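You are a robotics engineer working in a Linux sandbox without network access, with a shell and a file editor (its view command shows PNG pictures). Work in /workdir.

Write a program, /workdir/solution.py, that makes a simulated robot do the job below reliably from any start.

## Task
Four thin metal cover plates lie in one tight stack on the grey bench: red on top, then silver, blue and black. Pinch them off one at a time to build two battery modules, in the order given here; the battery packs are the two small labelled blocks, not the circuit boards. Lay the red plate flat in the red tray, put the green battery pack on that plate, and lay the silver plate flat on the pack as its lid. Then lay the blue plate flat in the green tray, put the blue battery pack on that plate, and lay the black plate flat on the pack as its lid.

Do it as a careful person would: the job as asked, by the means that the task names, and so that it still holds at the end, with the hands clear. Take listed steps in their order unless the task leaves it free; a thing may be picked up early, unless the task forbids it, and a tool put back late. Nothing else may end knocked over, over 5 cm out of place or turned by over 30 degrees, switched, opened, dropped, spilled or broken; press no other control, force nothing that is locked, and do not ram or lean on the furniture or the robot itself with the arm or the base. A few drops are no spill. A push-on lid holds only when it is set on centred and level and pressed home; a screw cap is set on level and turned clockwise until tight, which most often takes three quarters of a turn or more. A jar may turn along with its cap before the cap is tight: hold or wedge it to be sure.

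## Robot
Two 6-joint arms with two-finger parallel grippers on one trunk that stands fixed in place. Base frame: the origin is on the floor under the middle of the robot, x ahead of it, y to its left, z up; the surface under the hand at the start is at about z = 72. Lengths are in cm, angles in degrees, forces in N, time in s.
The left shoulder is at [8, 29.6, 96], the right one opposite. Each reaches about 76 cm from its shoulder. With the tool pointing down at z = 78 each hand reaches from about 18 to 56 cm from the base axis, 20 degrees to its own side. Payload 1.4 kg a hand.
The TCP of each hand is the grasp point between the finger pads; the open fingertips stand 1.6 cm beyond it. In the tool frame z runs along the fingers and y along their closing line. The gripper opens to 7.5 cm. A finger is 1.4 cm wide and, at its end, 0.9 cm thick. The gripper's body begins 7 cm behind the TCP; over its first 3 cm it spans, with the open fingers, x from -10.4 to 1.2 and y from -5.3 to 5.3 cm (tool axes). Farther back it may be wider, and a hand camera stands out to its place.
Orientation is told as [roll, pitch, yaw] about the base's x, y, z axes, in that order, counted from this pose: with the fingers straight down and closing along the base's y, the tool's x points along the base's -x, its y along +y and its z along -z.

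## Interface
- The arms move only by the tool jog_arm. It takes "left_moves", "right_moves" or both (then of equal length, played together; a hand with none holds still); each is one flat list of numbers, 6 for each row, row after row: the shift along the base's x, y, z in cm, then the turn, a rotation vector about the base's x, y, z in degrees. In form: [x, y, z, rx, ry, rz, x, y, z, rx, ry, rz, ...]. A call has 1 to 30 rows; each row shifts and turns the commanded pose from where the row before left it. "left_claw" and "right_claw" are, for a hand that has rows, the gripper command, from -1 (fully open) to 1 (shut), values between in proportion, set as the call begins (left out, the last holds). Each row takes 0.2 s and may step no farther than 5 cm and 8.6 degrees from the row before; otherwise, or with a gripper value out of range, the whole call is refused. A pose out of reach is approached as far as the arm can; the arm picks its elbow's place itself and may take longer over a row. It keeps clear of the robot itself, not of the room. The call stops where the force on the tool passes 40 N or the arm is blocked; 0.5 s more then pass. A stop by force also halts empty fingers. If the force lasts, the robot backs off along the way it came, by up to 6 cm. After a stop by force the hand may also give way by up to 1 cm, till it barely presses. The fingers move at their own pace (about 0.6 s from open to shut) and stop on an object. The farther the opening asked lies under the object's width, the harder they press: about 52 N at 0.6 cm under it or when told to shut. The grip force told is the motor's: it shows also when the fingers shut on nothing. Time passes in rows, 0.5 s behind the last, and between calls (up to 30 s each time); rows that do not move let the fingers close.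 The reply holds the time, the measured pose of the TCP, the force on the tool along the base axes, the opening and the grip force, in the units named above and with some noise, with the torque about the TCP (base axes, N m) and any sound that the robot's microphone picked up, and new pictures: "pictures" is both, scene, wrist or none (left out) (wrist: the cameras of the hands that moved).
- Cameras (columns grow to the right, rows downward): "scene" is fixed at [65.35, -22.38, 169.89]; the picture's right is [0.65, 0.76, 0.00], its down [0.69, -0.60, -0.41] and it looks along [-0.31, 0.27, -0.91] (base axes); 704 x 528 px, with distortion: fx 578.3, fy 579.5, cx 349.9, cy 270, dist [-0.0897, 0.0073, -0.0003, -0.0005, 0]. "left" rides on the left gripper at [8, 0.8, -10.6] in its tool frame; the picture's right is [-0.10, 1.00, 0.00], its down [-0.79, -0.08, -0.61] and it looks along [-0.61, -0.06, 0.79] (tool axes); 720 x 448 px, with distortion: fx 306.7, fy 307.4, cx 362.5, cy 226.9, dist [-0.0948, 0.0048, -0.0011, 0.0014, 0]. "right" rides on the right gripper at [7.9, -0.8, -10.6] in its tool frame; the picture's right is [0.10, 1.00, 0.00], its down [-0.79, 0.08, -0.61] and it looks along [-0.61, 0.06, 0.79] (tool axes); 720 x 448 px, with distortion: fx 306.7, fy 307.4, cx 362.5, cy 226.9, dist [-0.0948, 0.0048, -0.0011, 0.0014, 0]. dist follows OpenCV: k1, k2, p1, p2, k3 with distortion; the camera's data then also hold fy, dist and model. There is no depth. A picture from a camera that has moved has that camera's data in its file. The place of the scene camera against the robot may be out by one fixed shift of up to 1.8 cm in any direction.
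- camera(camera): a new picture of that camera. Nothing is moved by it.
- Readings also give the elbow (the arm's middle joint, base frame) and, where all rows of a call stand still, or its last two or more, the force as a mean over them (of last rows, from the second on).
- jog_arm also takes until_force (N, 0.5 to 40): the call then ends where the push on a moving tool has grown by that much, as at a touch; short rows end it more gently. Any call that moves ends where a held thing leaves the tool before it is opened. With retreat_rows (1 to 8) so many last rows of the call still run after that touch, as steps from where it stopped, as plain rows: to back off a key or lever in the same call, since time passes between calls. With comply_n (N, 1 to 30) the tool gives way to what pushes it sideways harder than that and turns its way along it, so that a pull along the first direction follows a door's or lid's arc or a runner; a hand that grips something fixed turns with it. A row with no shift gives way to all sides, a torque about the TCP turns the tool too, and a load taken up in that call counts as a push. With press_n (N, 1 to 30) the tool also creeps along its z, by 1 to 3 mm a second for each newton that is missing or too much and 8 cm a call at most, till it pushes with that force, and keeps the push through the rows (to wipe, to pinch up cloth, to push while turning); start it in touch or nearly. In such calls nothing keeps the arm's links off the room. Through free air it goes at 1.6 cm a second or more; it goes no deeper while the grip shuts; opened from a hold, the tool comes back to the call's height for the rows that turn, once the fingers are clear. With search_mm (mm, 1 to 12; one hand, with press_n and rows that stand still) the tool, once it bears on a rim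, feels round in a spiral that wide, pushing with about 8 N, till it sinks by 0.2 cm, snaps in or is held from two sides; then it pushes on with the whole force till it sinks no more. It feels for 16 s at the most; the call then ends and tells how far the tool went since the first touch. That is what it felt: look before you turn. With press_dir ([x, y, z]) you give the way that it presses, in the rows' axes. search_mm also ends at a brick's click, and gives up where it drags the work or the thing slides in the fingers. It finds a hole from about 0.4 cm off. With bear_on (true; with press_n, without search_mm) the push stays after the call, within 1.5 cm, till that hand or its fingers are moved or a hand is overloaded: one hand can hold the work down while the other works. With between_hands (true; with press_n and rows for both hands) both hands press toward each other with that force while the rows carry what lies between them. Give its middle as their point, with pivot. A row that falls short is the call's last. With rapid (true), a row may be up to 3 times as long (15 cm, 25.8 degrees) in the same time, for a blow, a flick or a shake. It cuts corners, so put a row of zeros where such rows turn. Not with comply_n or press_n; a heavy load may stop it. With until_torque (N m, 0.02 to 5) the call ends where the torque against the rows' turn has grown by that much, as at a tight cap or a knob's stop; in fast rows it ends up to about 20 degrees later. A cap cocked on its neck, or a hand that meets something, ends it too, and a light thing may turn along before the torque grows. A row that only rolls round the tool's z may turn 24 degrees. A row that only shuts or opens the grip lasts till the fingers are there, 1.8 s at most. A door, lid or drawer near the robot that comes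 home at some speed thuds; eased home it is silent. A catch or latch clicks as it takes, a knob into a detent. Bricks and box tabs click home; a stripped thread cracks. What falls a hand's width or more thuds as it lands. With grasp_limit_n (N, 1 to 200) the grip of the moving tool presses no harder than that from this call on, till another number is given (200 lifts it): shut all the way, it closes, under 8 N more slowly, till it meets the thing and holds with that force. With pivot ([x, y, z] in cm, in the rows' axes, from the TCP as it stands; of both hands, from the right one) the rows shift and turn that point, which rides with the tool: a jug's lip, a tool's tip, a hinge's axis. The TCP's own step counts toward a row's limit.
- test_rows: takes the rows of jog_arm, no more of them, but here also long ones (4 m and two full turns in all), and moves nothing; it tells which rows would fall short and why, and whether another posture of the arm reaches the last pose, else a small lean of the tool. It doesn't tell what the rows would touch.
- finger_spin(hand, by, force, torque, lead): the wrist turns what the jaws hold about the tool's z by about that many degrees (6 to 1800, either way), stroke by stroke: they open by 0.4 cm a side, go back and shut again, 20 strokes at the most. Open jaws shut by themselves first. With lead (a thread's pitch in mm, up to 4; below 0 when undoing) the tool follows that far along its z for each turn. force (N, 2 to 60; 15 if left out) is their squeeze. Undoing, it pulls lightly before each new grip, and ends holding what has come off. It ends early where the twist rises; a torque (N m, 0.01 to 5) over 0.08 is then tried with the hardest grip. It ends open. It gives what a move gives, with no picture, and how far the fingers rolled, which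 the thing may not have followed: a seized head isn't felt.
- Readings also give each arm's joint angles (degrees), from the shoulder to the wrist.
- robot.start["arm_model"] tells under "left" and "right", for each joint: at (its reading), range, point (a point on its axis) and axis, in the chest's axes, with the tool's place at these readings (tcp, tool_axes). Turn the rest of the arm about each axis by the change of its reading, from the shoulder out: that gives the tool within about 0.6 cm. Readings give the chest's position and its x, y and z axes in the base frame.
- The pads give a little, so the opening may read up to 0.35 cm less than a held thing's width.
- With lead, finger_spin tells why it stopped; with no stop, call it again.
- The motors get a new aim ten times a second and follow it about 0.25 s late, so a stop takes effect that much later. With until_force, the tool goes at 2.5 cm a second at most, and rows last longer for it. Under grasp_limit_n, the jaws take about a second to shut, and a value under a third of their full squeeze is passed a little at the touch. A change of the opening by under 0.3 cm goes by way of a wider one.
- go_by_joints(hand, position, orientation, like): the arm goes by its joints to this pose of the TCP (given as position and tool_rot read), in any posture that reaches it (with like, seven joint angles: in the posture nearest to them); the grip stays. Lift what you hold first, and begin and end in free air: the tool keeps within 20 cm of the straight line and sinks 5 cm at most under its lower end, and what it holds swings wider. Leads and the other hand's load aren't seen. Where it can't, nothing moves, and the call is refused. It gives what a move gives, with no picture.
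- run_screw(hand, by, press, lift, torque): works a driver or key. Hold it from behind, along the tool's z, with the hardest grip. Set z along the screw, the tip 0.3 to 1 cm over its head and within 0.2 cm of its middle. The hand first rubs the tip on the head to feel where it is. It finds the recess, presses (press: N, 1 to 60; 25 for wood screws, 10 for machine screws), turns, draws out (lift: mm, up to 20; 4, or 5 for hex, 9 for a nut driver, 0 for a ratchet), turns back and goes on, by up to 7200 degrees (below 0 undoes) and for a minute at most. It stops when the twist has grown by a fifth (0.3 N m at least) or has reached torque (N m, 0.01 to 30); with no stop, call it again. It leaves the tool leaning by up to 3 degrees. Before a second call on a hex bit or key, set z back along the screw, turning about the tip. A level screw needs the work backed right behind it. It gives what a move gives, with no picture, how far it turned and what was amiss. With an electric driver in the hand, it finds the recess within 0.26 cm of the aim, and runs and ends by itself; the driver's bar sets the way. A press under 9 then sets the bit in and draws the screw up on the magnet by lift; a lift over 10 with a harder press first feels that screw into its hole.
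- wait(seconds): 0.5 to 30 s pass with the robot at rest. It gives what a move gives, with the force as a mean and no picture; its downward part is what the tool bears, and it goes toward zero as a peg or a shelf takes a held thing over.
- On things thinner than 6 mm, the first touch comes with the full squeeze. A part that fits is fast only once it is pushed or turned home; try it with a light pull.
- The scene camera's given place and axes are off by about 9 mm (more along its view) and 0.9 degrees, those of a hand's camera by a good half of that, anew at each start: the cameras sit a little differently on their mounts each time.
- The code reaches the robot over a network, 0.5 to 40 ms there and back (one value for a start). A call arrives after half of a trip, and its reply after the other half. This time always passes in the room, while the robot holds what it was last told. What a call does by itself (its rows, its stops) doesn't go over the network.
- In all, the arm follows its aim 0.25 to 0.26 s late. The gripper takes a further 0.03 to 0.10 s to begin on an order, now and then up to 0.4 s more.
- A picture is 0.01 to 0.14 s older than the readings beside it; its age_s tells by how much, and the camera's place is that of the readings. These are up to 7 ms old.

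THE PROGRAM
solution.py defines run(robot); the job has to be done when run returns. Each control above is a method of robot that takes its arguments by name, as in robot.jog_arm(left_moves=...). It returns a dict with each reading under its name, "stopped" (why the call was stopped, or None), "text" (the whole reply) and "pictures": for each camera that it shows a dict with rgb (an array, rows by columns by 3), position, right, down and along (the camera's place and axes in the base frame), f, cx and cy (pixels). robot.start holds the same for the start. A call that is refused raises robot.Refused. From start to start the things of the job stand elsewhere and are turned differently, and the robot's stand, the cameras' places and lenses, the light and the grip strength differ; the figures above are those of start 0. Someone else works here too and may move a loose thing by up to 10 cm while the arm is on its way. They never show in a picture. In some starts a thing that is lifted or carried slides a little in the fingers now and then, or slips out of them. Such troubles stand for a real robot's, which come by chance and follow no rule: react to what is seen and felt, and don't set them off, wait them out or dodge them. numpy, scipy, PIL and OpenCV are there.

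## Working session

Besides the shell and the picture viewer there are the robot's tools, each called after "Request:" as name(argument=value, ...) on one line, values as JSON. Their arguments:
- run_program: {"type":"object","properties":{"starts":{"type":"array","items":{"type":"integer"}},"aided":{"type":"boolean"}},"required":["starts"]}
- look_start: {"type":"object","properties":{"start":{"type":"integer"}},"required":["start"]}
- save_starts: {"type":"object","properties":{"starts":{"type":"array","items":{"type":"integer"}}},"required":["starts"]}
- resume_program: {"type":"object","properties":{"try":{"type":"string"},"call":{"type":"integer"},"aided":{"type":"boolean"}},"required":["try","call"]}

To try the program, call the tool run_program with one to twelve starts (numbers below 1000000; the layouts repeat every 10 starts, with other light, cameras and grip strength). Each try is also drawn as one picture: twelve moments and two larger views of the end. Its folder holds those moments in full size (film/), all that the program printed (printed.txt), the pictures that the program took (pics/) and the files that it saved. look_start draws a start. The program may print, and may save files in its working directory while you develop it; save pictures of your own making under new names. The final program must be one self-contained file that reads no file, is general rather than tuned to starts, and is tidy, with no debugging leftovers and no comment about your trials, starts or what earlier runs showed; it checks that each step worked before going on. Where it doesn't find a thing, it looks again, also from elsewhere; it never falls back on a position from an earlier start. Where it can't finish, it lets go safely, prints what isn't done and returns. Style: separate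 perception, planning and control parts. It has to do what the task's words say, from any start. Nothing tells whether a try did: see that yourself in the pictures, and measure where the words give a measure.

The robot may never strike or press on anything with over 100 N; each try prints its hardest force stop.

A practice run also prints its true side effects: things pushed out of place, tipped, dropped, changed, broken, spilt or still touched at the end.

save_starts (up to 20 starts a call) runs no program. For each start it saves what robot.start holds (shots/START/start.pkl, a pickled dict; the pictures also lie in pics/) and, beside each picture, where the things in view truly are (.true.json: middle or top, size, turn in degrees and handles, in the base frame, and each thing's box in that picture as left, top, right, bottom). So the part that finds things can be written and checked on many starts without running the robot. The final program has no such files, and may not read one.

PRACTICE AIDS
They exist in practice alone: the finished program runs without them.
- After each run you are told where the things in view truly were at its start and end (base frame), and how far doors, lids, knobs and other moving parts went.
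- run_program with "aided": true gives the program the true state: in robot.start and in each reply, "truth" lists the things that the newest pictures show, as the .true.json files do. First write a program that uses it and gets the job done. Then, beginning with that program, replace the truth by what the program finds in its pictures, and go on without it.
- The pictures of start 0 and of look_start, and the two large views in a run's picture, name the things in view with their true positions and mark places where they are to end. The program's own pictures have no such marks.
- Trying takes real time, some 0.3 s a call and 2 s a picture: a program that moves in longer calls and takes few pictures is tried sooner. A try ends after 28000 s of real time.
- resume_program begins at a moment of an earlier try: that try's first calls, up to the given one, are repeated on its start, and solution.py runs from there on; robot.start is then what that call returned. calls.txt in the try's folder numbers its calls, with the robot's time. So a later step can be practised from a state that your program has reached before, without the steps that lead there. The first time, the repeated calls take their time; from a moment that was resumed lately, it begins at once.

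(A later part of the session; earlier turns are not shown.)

```bash
cd /workdir; cat src/60_planning.py src/70_control.py
```

```text
# ---------------------------------------------------------------------------
# Planning
# ---------------------------------------------------------------------------

@dataclass
class Grip:
    """A way to take a thing across its width: the hand, in the thing's axes, as it closes and as it holds."""

    closing: Pose
    holding: Pose
    shallow: bool
    risk: float
    side: str = None
    strain: float = 0.0
    spin: float = 0.0

    @property
    def cost(self):
        return self.risk + self.strain


class Planner:
    """Chooses grips, places, viewpoints and routes that the arms reach without strain."""

    RELAY_COST = 9.0
    CLEARANCES = (0.0, 0.35, 0.8)
    TIPPING = Pose([0, 0, 0.8], attitude(0, 0, 45))
    FINGER_SECTIONS = ((0.0, -0.4, 0.3, 0.55), (0.9, -0.9, 1.1, 0.8), (2.2, -1.0, 1.4, 1.0), (3.6, -1.1, 1.8, 1.3))
    HAND_CORNERS = np.array([[x, y, z] for (x, z), y in product(((10.4, 8.6), (-10.5, 10.0)), (-4.0, 4.0))])

    def __init__(self, world):
        self.world, self.models = world, world.calibration.models
        self.tried = defaultdict(list)

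    def strain(self, side, hand):
        """How near this pose is to the ends of the arm's reach (infinite beyond), and the wrist's spin."""
        model = self.models[side]
        joints = model.joints_for(hand)
        if joints is None or not 29 < joints[2] < 150:
            return np.inf, 0.0
        if (joints < model.chain.limits[:, 0] + 4).any() or (joints > model.chain.limits[:, 1] - 4).any():
            return np.inf, 0.0
        return (max(0, 50 - joints[2]) / 18) ** 2 + (max(0, abs(joints[5]) - 95) / 20) ** 2, joints[5]

    def column_strain(self, side, hand):
        """The same for coming down to this pose from above."""
        strain, spin = self.strain(side, hand)
        return (strain if np.isinf(strain) else max(strain, self.strain(side, hand.raised(6))[0])), spin

    def has_room(self, hands, gaps, obstacles, margin=0.0):
        """Whether the hand clears the obstacles at each pose, while its fingers move between two gaps."""
        fingers = np.array([[x, sign * y, z] for z, back, front, thickness in self.FINGER_SECTIONS
                            for x in np.linspace(back - margin, front + margin, 6) for sign in (-1, 1)
                            for y in np.linspace(gaps[0] / 2, gaps[1] / 2 + thickness + margin, 7)])
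        points = np.array([hand @ fingers for hand in hands])
        lowest = np.array([(hand @ self.HAND_CORNERS)[:, 2].min() for hand in hands])
        return (points[..., 2] > ground(points, obstacles) - 0.05).all(1) & (lowest > BENCH_Z + 3.5)

    def repeats(self, thing, side, hand):
        """How often the hand has been about there, in the thing's axes, in vain."""
        return sum(other_side == side and other.distance(hand) < 0.5 and abs(wrapped(other.yaw - hand.yaw)) < 20
                   for other_side, other in self.tried[thing])

    @staticmethod
    def plate_grips(shape, plain):
        """Grips on a plate's edges, each finger reaching just beneath its face or well beyond it."""
        _, width, thickness = shape.size
        reaches = (PINCH_DEPTH, 0.4, 0.65)
        depths = zip(reaches, reaches) if plain else product(reaches, repeat=2)
        places, leans = ((0,), (0, 7, 14)) if plain else (np.arange(-4, 5) * 0.8, (0, 7, 14, -12, 24, -24))
        for (right, left), along, lean in product(depths, places, leans):
            shallow = min(right, left) == PINCH_DEPTH
            if not shallow or 0 <= lean <= 14 and abs(along) < 3:
                roll = np.degrees((right - left) / width)
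                tips = Pose([along, 0, thickness - (right + left) / 2], attitude(0, lean, roll))
                hand = tips @ Pose([TIP_EDGE * np.sign(lean), 0, 0])
                askew = np.array([lean / 6, along / 1.2, roll / 3] if shallow else [lean / 16, along / 2.4, roll / 5])
                yield Grip(hand, hand, shallow, askew @ askew + 0.65 - min(right, left))

    @staticmethod
    def pack_grips(shape, plain):
        """Grips on a pack's sides; a rolled hand reaches farther, and the pack turns to its fingers."""
        places, rolls = ((0,), (0,)) if plain else ((0, 1.5, -1.5), (0, 7, -7, 14, -14, 19, -19))
        for depth, along, lean, roll in product((1.6, 1.1), places, (0, 8, 16, 24, 31), rolls):
            tips = [along + 0.8 * np.tan(np.radians(lean)), 0, shape.size[2] - depth + lean / 150]
            holding = Pose(tips, attitude(0, lean))
            closing = holding.raised(2.0 * np.sin(np.radians(abs(roll)))) @ Pose(R=attitude(0, 0, roll))
            askew = np.array([lean / 20, along / 1.2, roll / 8, (1.6 - depth) / 0.4])
            if depth > 1.5 or abs(roll) < 10:
                yield Grip(closing, holding, False, askew @ askew)

    def grips(self, thing, pose, plain=False):
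        """The grips, or just the plain ones, with which the arms can take the thing there, the easiest first."""
        shape, obstacles, grips = thing.shape, self.world.around(thing), []
        can_feel = pose.tilt < 12 and len(self.world.firm_spots(thing, pose)) > 0
        ways = [replace(grip, closing=turn @ grip.closing, holding=turn @ grip.holding)
                for grip in (self.plate_grips if shape is PLATE else self.pack_grips)(shape, plain)
                for turn in (Pose(), Pose().turned(180)) if can_feel or not grip.shallow]
        deepest = [(pose @ grip.closing).raised(-0.25 if shape is PLATE and not grip.shallow else 0) for grip in ways]
        fitting, *roomy = (self.has_room(deepest, (shape.size[1] - 0.6, shape.opening), obstacles, margin)
                           for margin in self.CLEARANCES)
        tightness = 1.6 * np.logical_not(roomy).sum(0)
        for (grip, tight), side in product(compress(zip(ways, tightness), fitting), SIDES):
            strain, spin = self.column_strain(side, pose @ grip.closing)
            if np.isfinite(strain):
                risk = grip.risk + tight + 3 * (grip.shallow and pose.tilt > 1)
                strain += 0 if plain else self.repeats(thing, side, grip.closing) * (1 if grip.shallow else 2)
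                grips.append(replace(grip, risk=risk, side=side, strain=strain, spin=spin))
        return sorted(grips, key=lambda grip: grip.cost)

    def touches(self, plate, grip):
        """For each finger, where its tip is in the hand, and the hand, in the plate's axes, as it alone touches."""
        spots, closing = self.world.firm_spots(plate, plate.pose), grip.closing
        lean = np.degrees(np.arcsin(closing.R[2, 0]))
        across = attitude(closing.yaw)[:, 1]
        if not len(spots):
            raise Setback(f"{plate} would tip at a touch")
        touches = []
        for sign in (-1, 1):
            spot = spots[np.linalg.norm(spots - closing.p - 1.3 * sign * across, axis=1).argmin()]
            half = np.clip((PLATE.opening / 2 + sign * spot @ across) / 2, 0.8, 2.2)
            tip = np.array([-TIP_EDGE * np.sign(round(lean)), sign * half, 0])
            touches.append((tip, Pose(spot, attitude(closing.yaw, lean, -2.5 * sign)) @ Pose(-tip)))
        return touches

    def facing(self, grip, goal):
        """The cost of bringing a held thing to the goal the easier way round, and the goal turned that way."""
        options = []
        for turned in (goal, Pose(goal.p, attitude(180) @ goal.R)):
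            strain, spin = self.column_strain(grip.side, turned @ grip.holding)
            options.append((strain + abs(spin - grip.spin) / 200, turned))
        return min(options, key=lambda option: option[0])

    def transfer(self, grips, goal, limit=np.inf):
        """The cost, under a limit, of the best of these grips for bringing a thing to the goal, and that grip."""
        best, tried = (limit, None), set()
        for grip in grips:
            key = grip.side, grip.holding.p.tobytes(), grip.holding.R.tobytes()
            if grip.cost < best[0] and key not in tried:
                tried.add(key)
                cost = grip.cost + self.facing(grip, goal)[0]
                best = (cost, grip) if cost < best[0] else best
        return best

    def module_place(self, tray, parts):
        """The pose in the tray at which the parts, each given with its grips, are stacked most easily."""
        places = [((along / 4) ** 2 + (across / 1.8) ** 2 + (0.8 if yaw % 90 else 0),
                   tray.pose @ Pose.level(along, across, TRAY_FLOOR, yaw))
                  for along, across, yaw in product((0, 2, -2, 4.3, -4.3), (0, 1.4, -1.4), range(0, 180, 15))]
        plate, best, lowest = parts[0][0], None, 8 * self.RELAY_COST
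        for cost, place in sorted(places, key=lambda option: option[0]):
            if cost >= lowest:
                break
            room = np.vstack([place @ PLATE.footprint(0.8), place @ ring(2.0, PLATE.opening + 2.2, 0.05, 0.0)])
            if np.abs(ground(room, self.world.around(plate)) - place.p[2]).max() > 0.15:
                continue
            goal = place
            for thing, grips in parts:
                direct, grip = self.transfer(grips, goal, min(self.RELAY_COST, lowest - cost))
                cost += direct
                if grip is None and cost < lowest:
                    cost += self.transfer(self.grips(thing, goal, plain=True), goal, lowest - cost)[0]
                goal = goal.raised(thing.shape.size[2])
            if cost < lowest:
                best, lowest = place, cost
        return best

    def spare_place(self, view, thing, grips, near, onward=None):
        """A bare spot of the bench, and a grip for it, from which an arm can bring the thing on to a goal.
        A pack on its side is to be set down there beyond its tipping point."""
        cluttered, surroundings = self.world.clutter(view), self.world.known
        margin, posture = (5.0, self.TIPPING) if thing.shape is PACK_ON_SIDE else (2.0, Pose())
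        points = [np.array([x, y, BENCH_Z]) for x, y in product(range(27, 58, 3), range(-42, 43, 3))]
        best, lowest = (None, None), np.inf
        for point, yaw in product(sorted(points, key=lambda point: np.linalg.norm(point - near)), (0, 45, 90, 135)):
            spot, detour = Pose(point, attitude(yaw)), np.linalg.norm(point - near) / 10
            if detour >= lowest:
                break
            room = spot @ thing.shape.footprint(margin)
            if (ground(room, surroundings) > BENCH_Z).any() or cluttered(room):
                continue
            cost, grip = self.transfer(grips, spot @ posture, min(lowest - detour, 3 * self.RELAY_COST))
            if grip:
                cost += self.transfer(self.grips(thing.taken_as(thing.shapes[0]), spot, plain=True), onward or spot)[0]
            if grip and detour + cost < lowest:
                best, lowest = (spot @ posture, grip), detour + cost
        return best

    def slides(self, thing):
        """Costs and halfway and end poses of the straight ways along which the thing slides, never uphill."""
        least = 6 if self.tried[thing] else 1.5
        for heading in range(0, 360, 20):
            way, stations = attitude(heading)[:, 0], []
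            for distance in np.arange(0, 12.1, 0.5):
                stations.append(self.world.rest(thing, thing.pose.shifted(way * distance)))
                if stations[-1].p[2] > min(station.p[2] for station in stations) + 0.06:
                    break
                if distance in (2, 3, 4, 5.5, 7.5, 9.5, 12):
                    yield max(distance, 2 * least - distance) / 4, stations[len(stations) // 2], stations[-2]

    def rubbing_hand(self, thing, halfway, end):
        """The cost, the arm and its fingertips' pose, in the thing's axes, that best slide the thing to the end."""
        pose, (length, width, height) = thing.pose, thing.shape.size
        way = (end.p - pose.p) / end.distance(pose)
        lead = (way @ pose.R - 10 * pose.R[2])[:2] * (1 if thing.shape is PLATE else -1)
        ideal = np.r_[lead / np.abs(lead / [length / 2 - 1.3, width / 2 - 1.3]).max(), height]
        firm = self.world.firm_spots(thing, pose)
        spots = [ideal, np.array([0, 0, height]), ideal * [1, -1, 1], ideal * [-1, 1, 1]]
        options = []
        for spot, lean, yaw in product(spots, (0, 15, 30), range(0, 360, 30)):
            spot = firm[np.linalg.norm(firm - spot, axis=1).argmin()] if len(firm) else spot
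            hands = [Pose(station @ spot, attitude(yaw, lean)) for station in (pose, halfway, end)]
            options.append((np.linalg.norm(spot - ideal) / 3 + lean / 15, hands))
        best = (np.inf, None, None)
        for cost, hands in sorted(options, key=lambda option: option[0]):
            raised = [hand.raised(0.4) for hand in hands]
            if cost < best[0] and self.has_room(raised, (0, 0.6), self.world.around(thing), 0.5).all():
                for side in SIDES:
                    offset = pose.inverse @ hands[0]
                    strain = max(self.column_strain(side, hand)[0] for hand in hands[::2])
                    total = cost + strain + 2 * self.repeats(thing, side, offset)
                    best = (total, side, offset) if total < best[0] else best
        return best

    def drag(self, view, thing):
        """The arm, its fingertips' pose on the thing, and where it slides the thing so that it can be gripped."""
        cluttered, best, lowest = self.world.clutter(view), None, 30
        for cost, halfway, end in sorted(self.slides(thing), key=lambda slide: slide[0]):
            if cost < lowest and not any(cluttered(pose @ thing.shape.footprint(0.8)) for pose in (halfway, end)):
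                cost += min((grip.risk + grip.strain / 3 for grip in self.grips(thing, end, plain=True)), default=15)
                effort, side, offset = self.rubbing_hand(thing, halfway, end) if cost < lowest else (np.inf, None, None)
                if cost + effort < lowest:
                    best, lowest = (side, offset, end), cost + effort
        return best

    def heading(self, side, point):
        """The yaw at which the arm reaches straight out to this point."""
        x, y, _ = point - self.models[side].shoulder.p
        return np.degrees(np.arctan2(y, x))

    def viewpoint(self, side, point, height, turn=0.0, lean=0.0):
        """A pose at that height, turned and leaning about as asked, from which the camera sees the point."""
        for ahead, extra, swing in product((0, 4, 8, 12, 18, 24), (0, 15), (0, 20, -20, 45, -45, 90, -90)):
            level = Pose.level(*point[:2], BENCH_Z + height, self.heading(side, point) + turn + swing)
            hand = level @ Pose([4 - ahead, 0, 0], attitude(0, lean + extra))
            if self.strain(side, hand)[0] < 1.5:
                return hand
        return None

    def sweep(self, area):
        """Arms and poses from which the hands' cameras see an area bit by bit, its middle first."""
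        xs, ys = (np.linspace(low, high, 2 * int((high - low) / step) + 3)[1::2]
                  for (low, high), step in zip(area, (10, 18)))
        points = sorted(product(xs, ys), key=lambda point: np.linalg.norm(point - area.mean(1)))
        for turn, (x, y) in product((0, 70), points):
            side = "left" if y > 0 else "right"
            hand = self.viewpoint(side, np.array([x, y, BENCH_Z]), 13, turn * np.sign(y))
            if hand:
                yield side, hand

    def standoff(self, side, hand, sideways):
        """A pose a little beyond this one, and so far to the side, from which the camera sees under a load."""
        options = [hand.shifted(attitude(hand.yaw) @ [beyond, part * sideways, 0])
                   for part, beyond in product((1, 0.5, 0), (2.5, 1.2, 0))]
        return next((pose for pose in options if self.strain(side, pose)[0] < 3), hand)

    def route(self, side, start, end, shunned=()):
        """Joint angles along an even way between two postures, bowed away from some points if it can be."""
        model, shares = self.models[side], np.linspace(0, 1, 13)
        plain = np.linspace(start, end, len(shares))
        hands = [model.hand(joints) for joints in plain]
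        heights = np.linspace(hands[0].p[2], hands[-1].p[2], len(shares))
        chord = hands[-1].p - hands[0].p
        best, lowest = plain, np.inf
        for bow in (0, 0.1, -0.1, 0.2, -0.2, 0.3, -0.3):
            bowed = [Pose([*(hand.p[:2] + bow * np.sin(np.pi * share) * chord[1::-1] * [1, -1]), height], hand.R)
                     for hand, share, height in zip(hands, shares, heights)][1:-1]
            nearness = sum(max(0, 9 - hand.distance(Pose(point))) ** 2 for hand, point in product(bowed, shunned))
            if nearness + 40 * abs(bow) < lowest:
                path = [model.joints_for(hand) for hand in bowed]
                if all(joints is not None and 25 < joints[2] < 153 for joints in path):
                    best, lowest = [start, *path, end], nearness + 40 * abs(bow)
        return best


# ---------------------------------------------------------------------------
# Control
# ---------------------------------------------------------------------------

class Arm:
    """Moves one hand to true poses, aiming each joint beyond its goal by what friction holds it back."""

    FRICTION = np.array([0.25, 0.65, 0.45, 0.3, 0.2, 0.2])
    GIVE = 0.05
    OBSTRUCTED = 0.7
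    SHOULDER = np.array([0.0, 1.0, 0.0, 0.0, 0.0, 0.0])

    def __init__(self, robot, model):
        self.robot, self.model, self.chain, self.side = robot, model, model.chain, model.chain.side
        self.read(robot.start)
        self.aim, self.adrift = self.joints, True
        self.lag, self.lag_joints, self.landings = np.zeros(6), np.zeros(6), 0

    def read(self, reading):
        self.reading = reading
        self.joints = self.chain.read_joints(reading)
        self.opening = reading[self.side + "_opening"]
        self.squeeze = reading[self.side + "_grasp_force"]

    def tool_at(self, joints):
        return self.chain.forward(joints)[0] @ Chain.TOOL_IN_HAND

    @property
    def hand(self):
        return self.model.hand(self.joints)

    @property
    def holds(self):
        return self.squeeze > 4 and self.opening > 1.5

    def joints_for(self, hand):
        joints = self.model.joints_for(hand)
        if joints is None or (joints < self.chain.limits[:, 0]).any() or (joints > self.chain.limits[:, 1]).any():
            raise Setback(f"a pose is out of the {self.side} arm's reach")
        return joints

    def jog(self, rows, **options):
        """Plays rows; tells what was amiss, if anything."""
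        try:
            self.read(self.robot.jog_arm(**{self.side + "_moves": np.ravel(rows).tolist()}, **options))
        except self.robot.Refused as refusal:
            return str(refusal)
        return self.reading["stopped"] or "out of reach" in self.reading["text"] and "out of reach"

    def send(self, aims, **options):
        """Commands these joint angles one after the other."""
        rows = []
        for aim in aims:
            step = self.tool_at(self.aim).step_to(self.tool_at(aim))
            count = int(max(np.linalg.norm(step[:3]) / 4.8, np.linalg.norm(step[3:]) / 8.3)) + 1
            rows += [step / count] * count
            self.aim = aim
        for first in range(0, len(rows), 30):
            held = self.holds
            fault = self.jog(rows[first:first + 30], **options)
            if fault:
                self.aim, self.adrift = self.joints, True
                raise Setback(f"the {self.side} arm stopped: {fault}")
            if held and not self.holds and not options:
                raise Setback(f"the {self.side} hand lost its load")

    def anchor(self):
        """Sets the robot's commanded pose outright, which is not known at the start and after a stop."""
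        hand = self.chain.forward(self.aim)[0]
        yaw, pitch, roll = Rotation.from_matrix(hand.R).as_euler("ZYX", degrees=True)
        with suppress(self.robot.Refused):
            self.read(self.robot.go_by_joints(hand=self.side, position=self.tool_at(self.aim).p.tolist(),
                                              orientation=[roll, pitch, yaw], like=np.insert(self.aim, 2, 0).tolist()))
            self.adrift = bool(self.reading["stopped"])

    def aims_along(self, path, speed):
        """Aims that ease along a path of joint angles at up to that many cm, or twice the degrees, a row."""
        tools = [self.tool_at(joints) for joints in path]
        steps = np.array([before.step_to(after) for before, after in zip(tools, tools[1:])])
        efforts = np.max([np.linalg.norm(steps[:, :3], axis=1), np.linalg.norm(steps[:, 3:], axis=1) / 2.2,
                          np.abs(np.diff(path, axis=0)).max(1) / 2], axis=0)
        marks = np.r_[0, np.cumsum(efforts + 1e-6)]
        shares = (1 - np.cos(np.linspace(0, np.pi, int(1.57 * marks[-1] / speed) + 4))) / 2
        joints = np.transpose([np.interp(shares * marks[-1], marks, angles) for angles in np.transpose(path)])
        senses = np.clip(np.diff(joints, axis=0) / np.diff(shares)[:, None] / 0.6, -1, 1)
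        return list(joints[1:] + self.FRICTION * senses)

    def follow(self, path):
        """Swings along a path of joint angles."""
        aims = self.aims_along(path, speed=4.5)
        self.send(aims + aims[-1:])

    def line(self, start, goal):
        """Joint angles along the straight line between two poses."""
        step = start.step_to(goal)
        return [self.joints_for(Pose(start.p + share * step[:3], rotation(share * step[3:]) @ start.R))
                for share in np.linspace(0, 1, 6)]

    def slide(self, *goals):
        """Goes through poses along straight lines, the last at a gentler pace."""
        aims = []
        for start, goal in zip((self.hand, *goals), goals):
            aims += self.aims_along(self.line(start, goal), speed=1.2 if goal is goals[-1] else 2.5)
        self.send(aims + aims[-1:])

    def hop(self, goal):
        """Rises 2 cm over a pose and comes down on it, always alike, so that the joints lag alike."""
        joints = self.joints_for(goal)
        rise = self.joints_for(goal.raised(2)) - joints
        if not self.landings or np.abs(joints - self.lag_joints).max() > 8:
            self.lag, self.landings = -self.FRICTION * np.clip(rise / 0.6, -1, 1), 0
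        self.lag_joints = joints
        low = joints + self.lag
        top = low + rise - 1.2 * self.SHOULDER
        clear = self.aim + rise / 2 - 1.2 * self.SHOULDER
        descent = [low + share * rise for share in (0.75, 0.5, 0.25, 0, 0, 0)]
        self.send([clear, top, top, *descent, low - 0.65 * self.lag])
        return joints - self.joints

    def land(self, goal, higher, lower):
        """Hops onto a pose, learning the lag, until the hand rests no more than so much higher or lower.
        It gives up where something seems to hold the hand up."""
        held_up = 0
        for _ in range(20):
            shortfall = self.hop(goal)
            self.landings += 1
            self.lag = self.lag + shortfall * max(1 / self.landings, 0.25)
            height = self.hand.p[2] - goal.p[2]
            if -lower < height < higher and self.hand.distance(goal) < 0.28:
                return
            held_up = held_up + 1 if height > higher else 0
            if held_up > 4 or height > self.OBSTRUCTED:
                break
        self.landings = 0
        raise Setback(f"the {self.side} hand does not settle")

    def feel_down(self):
        """Lowers the hand, by the shoulder alone, until something bears it; tells how far the arm gives."""
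        step = 0.55 * self.SHOULDER / abs(self.chain.forward(self.joints)[1][2, 1])
        for _ in range(4):
            before = self.hand
            self.send([self.aim + step] * 2)
            if self.hand.p[2] > before.p[2] - 0.15:
                return self.GIVE * (self.aim - self.joints - self.FRICTION) @ self.SHOULDER
        raise Setback(f"the {self.side} hand felt nothing beneath it")

    def rub(self, shift):
        """Moves the hand by this shift, aiming farther by what it will lag, while the shoulder bears down."""
        goal = self.hand.shifted(shift * (1 + 0.5 / np.linalg.norm(shift)))
        aims = self.aims_along(self.line(self.hand, goal), speed=0.6)
        self.send([aim + 0.9 * self.SHOULDER for aim in aims + aims[-1:]])

    def relax(self):
        """Takes the push off the shoulder."""
        self.send([self.aim + self.SHOULDER * (self.joints - self.aim - 0.3)] * 2)

    def lift(self, height):
        """Rises from a touch, at first by the shoulder alone so as to drag nothing along."""
        goal = self.hand.raised(height)
        self.send([self.aim + self.SHOULDER * (self.joints - self.aim - angle) for angle in (0.5, 1.0, 1.5)])
        self.slide(goal)

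    def set_opening(self, opening):
        claw = float(np.clip(1 - 2 * opening / FULL_OPENING, -1, 1))
        self.send([self.aim], **{self.side + "_claw": claw})
```

```bash
cd /workdir; cat src/80_handling.py src/90_job.py
```

```text
@dataclass
class Load:
    """What a hand holds, how, and where it came from."""

    thing: Thing
    grip: Grip
    origin: Pose


class Worker:
    """Looks at things, takes them and sets them down, with one arm at a time."""

    PARKED = {"left": Pose.level(30, 48, BENCH_Z + 18, 30), "right": Pose.level(30, -48, BENCH_Z + 18, -30)}

    def __init__(self, robot, world, planner):
        self.robot, self.world, self.planner = robot, world, planner
        self.arms = {side: Arm(robot, world.calibration.models[side]) for side in SIDES}
        self.tip_errors = {side: [] for side in SIDES}
        self.deeper = 0.0
        self.arm = self.load = None

    def get_ready(self):
        """Parks both arms."""
        for arm in self.arms.values():
            self.arm = arm
            self.park()

    def rise(self):
        """Brings the working hand into free air, and its commanded pose in order."""
        if self.arm.hand.p[2] < CARRY_Z - 0.6:
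            self.arm.lift(CARRY_Z + 1 - self.arm.hand.p[2])
        if self.arm.adrift:
            self.arm.anchor()

    def go(self, side, hand):
        """Brings a hand there over the top of all things, with the other arm out of the way."""
        arm = self.arms[side]
        if self.arm is not arm:
            self.park()
        self.arm = arm
        self.rise()
        shunned = [thing.pose.p for thing in self.world.known if self.load and thing.shape is not TRAY]
        arm.follow(self.planner.route(side, arm.joints, arm.joints_for(hand), shunned))

    def park(self):
        if self.arm:
            self.go(self.arm.side, self.PARKED[self.arm.side])
            self.arm = None

    def survey(self):
        """The scene camera's view, with both arms out of it."""
        self.park()
        view = View("scene", self.robot.camera(camera="scene")["pictures"]["scene"])
        self.world.calibration.place(view)
        return view

    def look(self):
        """The working hand's view, made true by the trays in it."""
        arm = self.arm
        view = View(arm.side, self.robot.camera(camera=arm.side)["pictures"][arm.side], arm.joints)
        self.world.calibration.place(view)
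        solids = hand_solids(arm.opening)
        if self.load:
            solids.append(self.load.grip.holding.inverse @ self.load.thing.shape.body)
        view = view.behind([arm.hand @ solid for solid in solids], 7)
        self.world.watch_trays(view, arm.hand)
        return view

    def sight(self, thing):
        """Brings the thing's pose up to date; one that is not about where it was has to be found anew."""
        before = thing.pose
        seen = self.world.update(self.look(), thing)
        change = before.step_to(thing.pose)
        if not seen or np.linalg.norm(change[:3]) > 1.5 or np.linalg.norm(change[3:]) > 10:
            thing.whereabouts = area_around(thing.pose.p, 4 if seen else 11)
            if seen:
                self.planner.tried[thing].clear()
            raise Setback(f"{thing} is not where it was")

    def tip_error(self):
        """By how much the hand is taken to be higher than it is, as far as it has been felt."""
        return np.median(self.tip_errors[self.arm.side] or [-0.1])

    def approach(self, thing, side, offset, opening):
        """Comes down, looking, to just over a pose in the thing's axes."""
        hand = thing.pose @ offset
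        self.go(side, hand.raised(max(CARRY_Z + 1.5 - hand.p[2], 3.5)))
        self.planner.tried[thing].append((side, offset))
        self.arm.set_opening(opening)
        self.sight(thing)
        self.arm.slide((thing.pose @ offset).raised(2.5))
        self.sight(thing)

    def touch(self, thing, tip, hand, error):
        """Sets one fingertip on the thing; returns a measure of how high over its top the tip is taken to be."""
        arm = self.arm
        arm.set_opening(2 * abs(tip[1]))
        goal = (thing.pose @ hand).raised(error)
        arm.slide(goal.raised(1.2), goal.raised(0.1))
        give, joints = arm.feel_down(), arm.joints
        arm.lift(1.2)
        return lambda: (thing.pose.inverse @ arm.model.hand(joints) @ tip)[2] + give - thing.shape.size[2]

    def felt_pose(self, plate, grip):
        """The pose for closing on the plate, made true by touching its face with each finger."""
        right, left = self.planner.touches(plate, grip)
        right_error = self.touch(plate, *right, self.tip_error())
        left_error = self.touch(plate, *left, right_error())
        if abs(right_error() - self.tip_error()) > 0.25:
            right_error = self.touch(plate, *right, right_error())
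        self.arm.set_opening(plate.shape.opening)
        self.sight(plate)
        slope, error = np.polyfit([right[0][1], left[0][1]], [right_error(), left_error()], 1)
        if abs(slope) > 0.07:
            raise Setback(f"{plate} does not feel as it looks")
        self.tip_errors[self.arm.side].append(error)
        return plate.pose @ grip.closing.raised(error) @ Pose(R=attitude(0, 0, np.degrees(slope)))

    def pinch(self, plate, grip):
        """Closes the fingers on the edges of a plate, above whatever it lies on."""
        arm, stacked = self.arm, self.world.plate_under(plate)
        goal = self.felt_pose(plate, grip).raised(-self.deeper if stacked else -0.02)
        arm.land(goal, higher=0.035, lower=0.03 if stacked else 0.1)
        arm.set_opening(plate.shape.size[1] - 0.3)
        if stacked and not arm.holds:
            self.deeper = min(self.deeper + 0.02, 0.06)
        drift = arm.hand.p[2] - goal.p[2]
        return drift < 0.07 and (drift > -0.06 or not stacked)

    def clasp(self, thing, grip):
        """Closes the fingers on the sides of a thing that leaves room for them."""
        arm = self.arm
        if not self.tip_errors[arm.side] and len(self.world.firm_spots(thing, thing.pose)):
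            error = self.touch(thing, *self.planner.touches(thing, grip)[0], self.tip_error())
            arm.set_opening(thing.shape.opening)
            self.sight(thing)
            self.tip_errors[arm.side].append(error())
        play = 0.17 if thing.shape is PLATE else 0.3
        arm.land((thing.pose @ grip.closing).raised(self.tip_error()), higher=play, lower=play)
        arm.set_opening(thing.shape.size[1] - 0.5)
        return abs(arm.opening - thing.shape.size[1]) < 0.45

    def left_behind(self, plate, thoroughly):
        """Whether the plate that lay under the load still shows in its place or, at a thorough look, near it."""
        if self.world.face_shows(self.look(), plate):
            return True
        if thoroughly:
            self.go(self.arm.side, self.planner.standoff(self.arm.side, self.arm.hand.raised(1), 6.5))
        return thoroughly and self.world.seek(self.look(), plate, area_around(plate.pose.p, 9))

    def take(self, thing, grip):
        """Grips the thing and lifts it, and it alone, to the carrying height."""
        self.approach(thing, grip.side, grip.closing, thing.shape.opening)
        arm, under = self.arm, self.world.plate_under(thing)
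        if not (self.pinch(thing, grip) if grip.shallow else self.clasp(thing, grip)) or not arm.holds:
            raise Setback(f"the fingers did not close well on {thing}")
        origin = thing.pose
        along, _, up = origin.inverse @ arm.hand.p - grip.closing.p
        holding = grip.holding.shifted([along, 0, up])
        self.load = Load(thing, replace(grip, holding=holding, spin=arm.joints[5]), origin)
        self.world.lift(thing)
        arm.lift(max(CARRY_Z - origin.p[2], 1.5) + 4 * np.sin(np.radians(origin.tilt)))
        if under and grip.shallow and not self.left_behind(under, thoroughly=len(self.planner.tried[thing]) > 1):
            self.deeper = max(self.deeper - 0.02, -0.06)
            raise Setback(f"{under} did not stay behind")
        self.planner.tried[thing].clear()

    def over(self, goal):
        """The hand's poses with the load at the carrying height over a goal, and at that goal."""
        cost, goal = self.planner.facing(self.load.grip, goal)
        if np.isinf(cost):
            raise Setback(f"the place for {self.load.thing} is out of reach")
        hand = goal @ self.load.grip.holding
        return hand.raised(max(CARRY_Z - goal.p[2], 1.5)), hand

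    def preview(self, under, offset, grip):
        """Looks at what is to bear a thing, from where the hand will hide it as it brings that."""
        self.go(grip.side, (self.planner.facing(grip, under.pose @ offset)[1] @ grip.holding).raised(4.5))
        self.arm.set_opening(FULL_OPENING)
        self.sight(under)

    def carry(self, under, offset):
        """Brings the load up to its place on another thing, following that if it has been moved."""
        for sideways in (0, 6.5, -6.5):
            before, side = under.pose, self.arm.side
            self.go(side, self.planner.standoff(side, self.over(before @ offset)[0], sideways))
            view = self.look()
            seen = under.known if under.shape is TRAY else self.world.update(view, under)
            if seen and before.distance(under.pose) < 2.5:
                return
        under.whereabouts = area_around(under.pose.p, 11)
        raise Setback(f"{under} is not where it was")

    def lower(self, goal):
        """Lowers the load at a goal until it is borne."""
        arm = self.arm
        above, hand = self.over(goal)
        if above.distance(arm.hand) > 9 or np.linalg.norm(arm.hand.step_to(above)[3:]) > 20:
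            self.go(arm.side, above)
        arm.slide(above, hand.raised(1.0))
        arm.slide(hand.raised(0.1))
        arm.feel_down()
        arm.relax()

    def set_down(self, goal):
        """Lays the load at a goal, lets go, and looks how it lies."""
        arm, thing = self.arm, self.load.thing
        self.lower(goal)
        self.world.put(thing, self.world.rest(thing, arm.hand @ self.load.grip.holding.inverse))
        self.let_go()
        arm.lift(4.5)
        arm.set_opening(FULL_OPENING)
        self.sight(thing)

    def tip_over(self, goal):
        """Sets the load on one edge and draws the fingers off along its faces, so that it settles flat."""
        self.lower(goal)
        self.load.thing.whereabouts = area_around(self.arm.hand.p, 4.5)
        self.let_go()
        self.arm.slide(self.arm.hand @ Pose().raised(3.5))

    def let_go(self):
        self.arm.set_opening(self.load.thing.shape.size[1] + (0.6 if self.load.grip.shallow else 1.2))
        self.load = None

    def drag(self, thing, side, offset, end):
        """Slides the thing, by the fingertips on its top, to where it can be gripped."""
        self.approach(thing, side, offset, 0.6)
        arm, start = self.arm, (thing.pose @ offset).raised(self.tip_error())
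        arm.slide(start.raised(0.2))
        arm.feel_down()
        if arm.hand.p[2] > start.p[2] + 0.55:
            raise Setback(f"the fingers did not get down to {thing}")
        thing.whereabouts = area_around(end.p, 4)
        arm.rub((end @ offset).p - (thing.pose @ offset).p)
        arm.lift(5)
        self.planner.tried[thing].clear()

    def recover(self):
        """Frees the hand after a setback: a load goes back whence it came, a lost one is noted."""
        arm, load = self.arm, self.load
        if load and arm.holds:
            try:
                self.rise()
                self.set_down(load.origin)
            except Setback as setback:
                print(setback)
        if self.load:
            load.thing.whereabouts = area_around(arm.hand.p, 9.5)
            self.let_go()
        elif arm and arm.hand.p[2] < CARRY_Z - 0.6:
            arm.set_opening(min(arm.opening + 1.2, FULL_OPENING))


# ---------------------------------------------------------------------------
# The job
# ---------------------------------------------------------------------------

class Job:
    """Works on the first step that is not done, again and again, until all are seen to be done."""

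    PATIENCE = 24
    CALIBRATION_LOOKS = ((14, -75, 0), (11, -30, 25), (11, 0, 0), (9, 45, 0), (9, 90, 0))

    def __init__(self, robot):
        self.world = World(robot.start)
        self.planner = Planner(self.world)
        self.worker = Worker(robot, self.world, self.planner)
        trays, packs, plates = self.world.trays, self.world.packs, self.world.plates
        self.modules = [(trays["red"], plates["red"], packs["green"], plates["silver"]),
                        (trays["green"], plates["blue"], packs["blue"], plates["black"])]
        self.steps = [step for module in self.modules for step in zip(module[1:], module)]
        self.uncalibrated, self.drags, self.stuck = list(SIDES), Counter(), []

    def open_steps(self):
        return [(thing, under) for thing, under in self.steps
                if not (thing.known and under.known and self.world.in_place(thing, under))]

    def calibrate(self, side):
        """Looks at the tray on the arm's side from several postures."""
        sign = 1 if side == "left" else -1
        tray = max(self.world.trays.values(), key=lambda tray: sign * tray.pose.p[1])
        for height, turn, lean in self.CALIBRATION_LOOKS:
            hand = self.planner.viewpoint(side, tray.pose.p, height, sign * turn, lean)
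            if hand and tray.known:
                self.worker.go(side, hand)
                self.worker.look()
        if tray.known:
            self.uncalibrated.remove(side)

    def confirm(self, thing):
        """Looks at the thing and its neighbours from close by; it counts as lost if it does not show."""
        side = "left" if thing.pose.p[1] > 0 else "right"
        for turn in (0, 60, -60):
            hand = self.planner.viewpoint(side, thing.pose.p, 9, turn)
            if hand:
                self.worker.go(side, hand)
                view = self.worker.look()
                if self.world.update(view, thing):
                    self.world.review(view, thing)
                    return True
        thing.whereabouts = area_around(thing.pose.p, 11)
        return False

    def searches(self, area):
        """Views, and the areas to search in them: first where a thing is likeliest, then everywhere."""
        for part in (BENCH_AREA,) if area is BENCH_AREA else (area, BENCH_AREA):
            if part is BENCH_AREA:
                yield self.worker.survey(), part
            for side, hand in self.planner.sweep(part):
                self.worker.go(side, hand)
                self.worker.arm.set_opening(FULL_OPENING)
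                yield self.worker.look(), overlap(part, area_around(hand.p, 20))

    def find(self, thing):
        if not any(self.world.seek(view, thing, area) and self.confirm(thing)
                   for view, area in self.searches(thing.whereabouts)):
            raise Lost(f"{thing} is nowhere to be seen")

    def set_aside(self, thing, grips, onward=None):
        """Lays the thing on a bare spot of the bench: out of the way, or within reach of a goal."""
        near = thing.pose.p if onward is None else (thing.pose.p + onward.p) / 2
        spot, grip = self.planner.spare_place(self.worker.survey(), thing, grips, near, onward)
        if spot is None:
            raise Setback(f"there is no spare place for {thing}")
        self.take(thing, grip)
        if thing.shape is PACK_ON_SIDE:
            self.worker.tip_over(spot)
        else:
            self.worker.set_down(spot)

    def place_on(self, under, thing, grips):
        """Where the thing belongs, in the axes of what is to bear it."""
        if under.shape is not TRAY:
            return Pose().raised(under.shape.size[2])
        later = next(module[2:] for module in self.modules if module[0] is under)
        parts = [(thing, grips)] + [(part, self.planner.grips(part, part.pose)) for part in later if part.known]
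        place = self.planner.module_place(under, parts)
        if place is None:
            raise Setback(f"there is no room in {under}")
        return under.pose.inverse @ place

    def take(self, thing, grip):
        self.worker.take(thing, grip)
        self.drags[thing] = 0
        self.stuck = [other for other in self.stuck if other is not thing]

    def loosen(self, thing, grips):
        """Drags a thing that is hard to grip, or else clears a pack next to it; tells whether it did either."""
        misses = len(self.planner.tried[thing]) * (0.5 if thing.stacked_on else 1.3)
        hardship = misses + min((grip.risk for grip in grips), default=np.inf)
        if hardship < 2.8 + 2 * self.drags[thing]:
            return False
        plan = self.planner.drag(self.worker.survey(), thing)
        if plan:
            self.drags[thing] += 1
            self.worker.drag(thing, *plan)
            return True
        for pack in self.world.packs.values():
            if hardship > 8 and pack is not thing and pack.pose.distance(thing.pose) < 10 and not self.world.load(pack):
                self.stuck.append(thing)
                self.set_aside(pack, self.planner.grips(pack, pack.pose))
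                return True
        if not grips:
            raise Setback(f"there is no way to take {thing}")
        return False

    def work_on(self, thing, under):
        """Makes one move toward laying the thing on the other."""
        in_the_way = set(self.stuck + self.world.load(thing) + self.world.load(under)) - {thing}
        moved = max(in_the_way, key=lambda other: other.layer, default=thing)
        grips = self.planner.grips(moved, moved.pose)
        if self.loosen(moved, grips):
            return
        if in_the_way or moved.shape is PACK_ON_SIDE:
            self.set_aside(moved, grips)
            return
        offset = self.place_on(under, thing, grips)
        grip = self.planner.transfer(grips, under.pose @ offset, self.planner.RELAY_COST + grips[0].cost)[1]
        if grip is None:
            self.set_aside(thing, grips, under.pose @ offset)
            return
        if under.shape is not TRAY:
            self.worker.preview(under, offset, grip)
            self.check_next(thing, under)
        self.take(thing, grip)
        self.worker.carry(under, offset)
        self.check_next(thing, under)
        self.worker.set_down(under.pose @ offset)

    def check_next(self, thing, under):
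        if self.open_steps()[0] != (thing, under):
            raise Setback(f"{under} is not in its place")

    def advance(self):
        """Does the next thing that there is to do; tells whether the job is seen to be done."""
        lost = [thing for thing in [*self.world.trays.values(), *(step[0] for step in self.steps)] if not thing.known]
        if self.uncalibrated and not any(thing.shape is TRAY for thing in lost):
            self.calibrate(self.uncalibrated[0])
        elif lost:
            self.find(lost[0])
        elif self.open_steps():
            self.work_on(*self.open_steps()[0])
        else:
            return all([self.confirm(module[-1]) for module in self.modules]) and not self.open_steps()
        return False

    def begin(self):
        self.worker.get_ready()
        view = self.worker.survey()
        for thing in [*self.world.trays.values(), *self.world.packs.values(), self.world.plates["red"]]:
            self.world.seek(view, thing, BENCH_AREA)

    def attempt(self, action):
        """Frees the hand and tries an action; a setback is only told, as the next look shows what it has left."""
        try:
            self.worker.recover()
            return action()
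        except Setback as setback:
            print(setback)
            return None

    def run(self):
        fewest_open, patience = len(self.steps), self.PATIENCE
        try:
            self.attempt(self.begin)
            while patience and not self.attempt(self.advance):
                patience = self.PATIENCE if len(self.open_steps()) < fewest_open else patience - 1
                fewest_open = min(fewest_open, len(self.open_steps()))
        except Exception as reason:
            print(f"The job cannot go on: {reason}.")
        self.attempt(self.worker.park)
        for thing, under in self.open_steps():
            print(f"Not done: {thing} on {under}.")


def run(robot):
    Job(robot).run()
```

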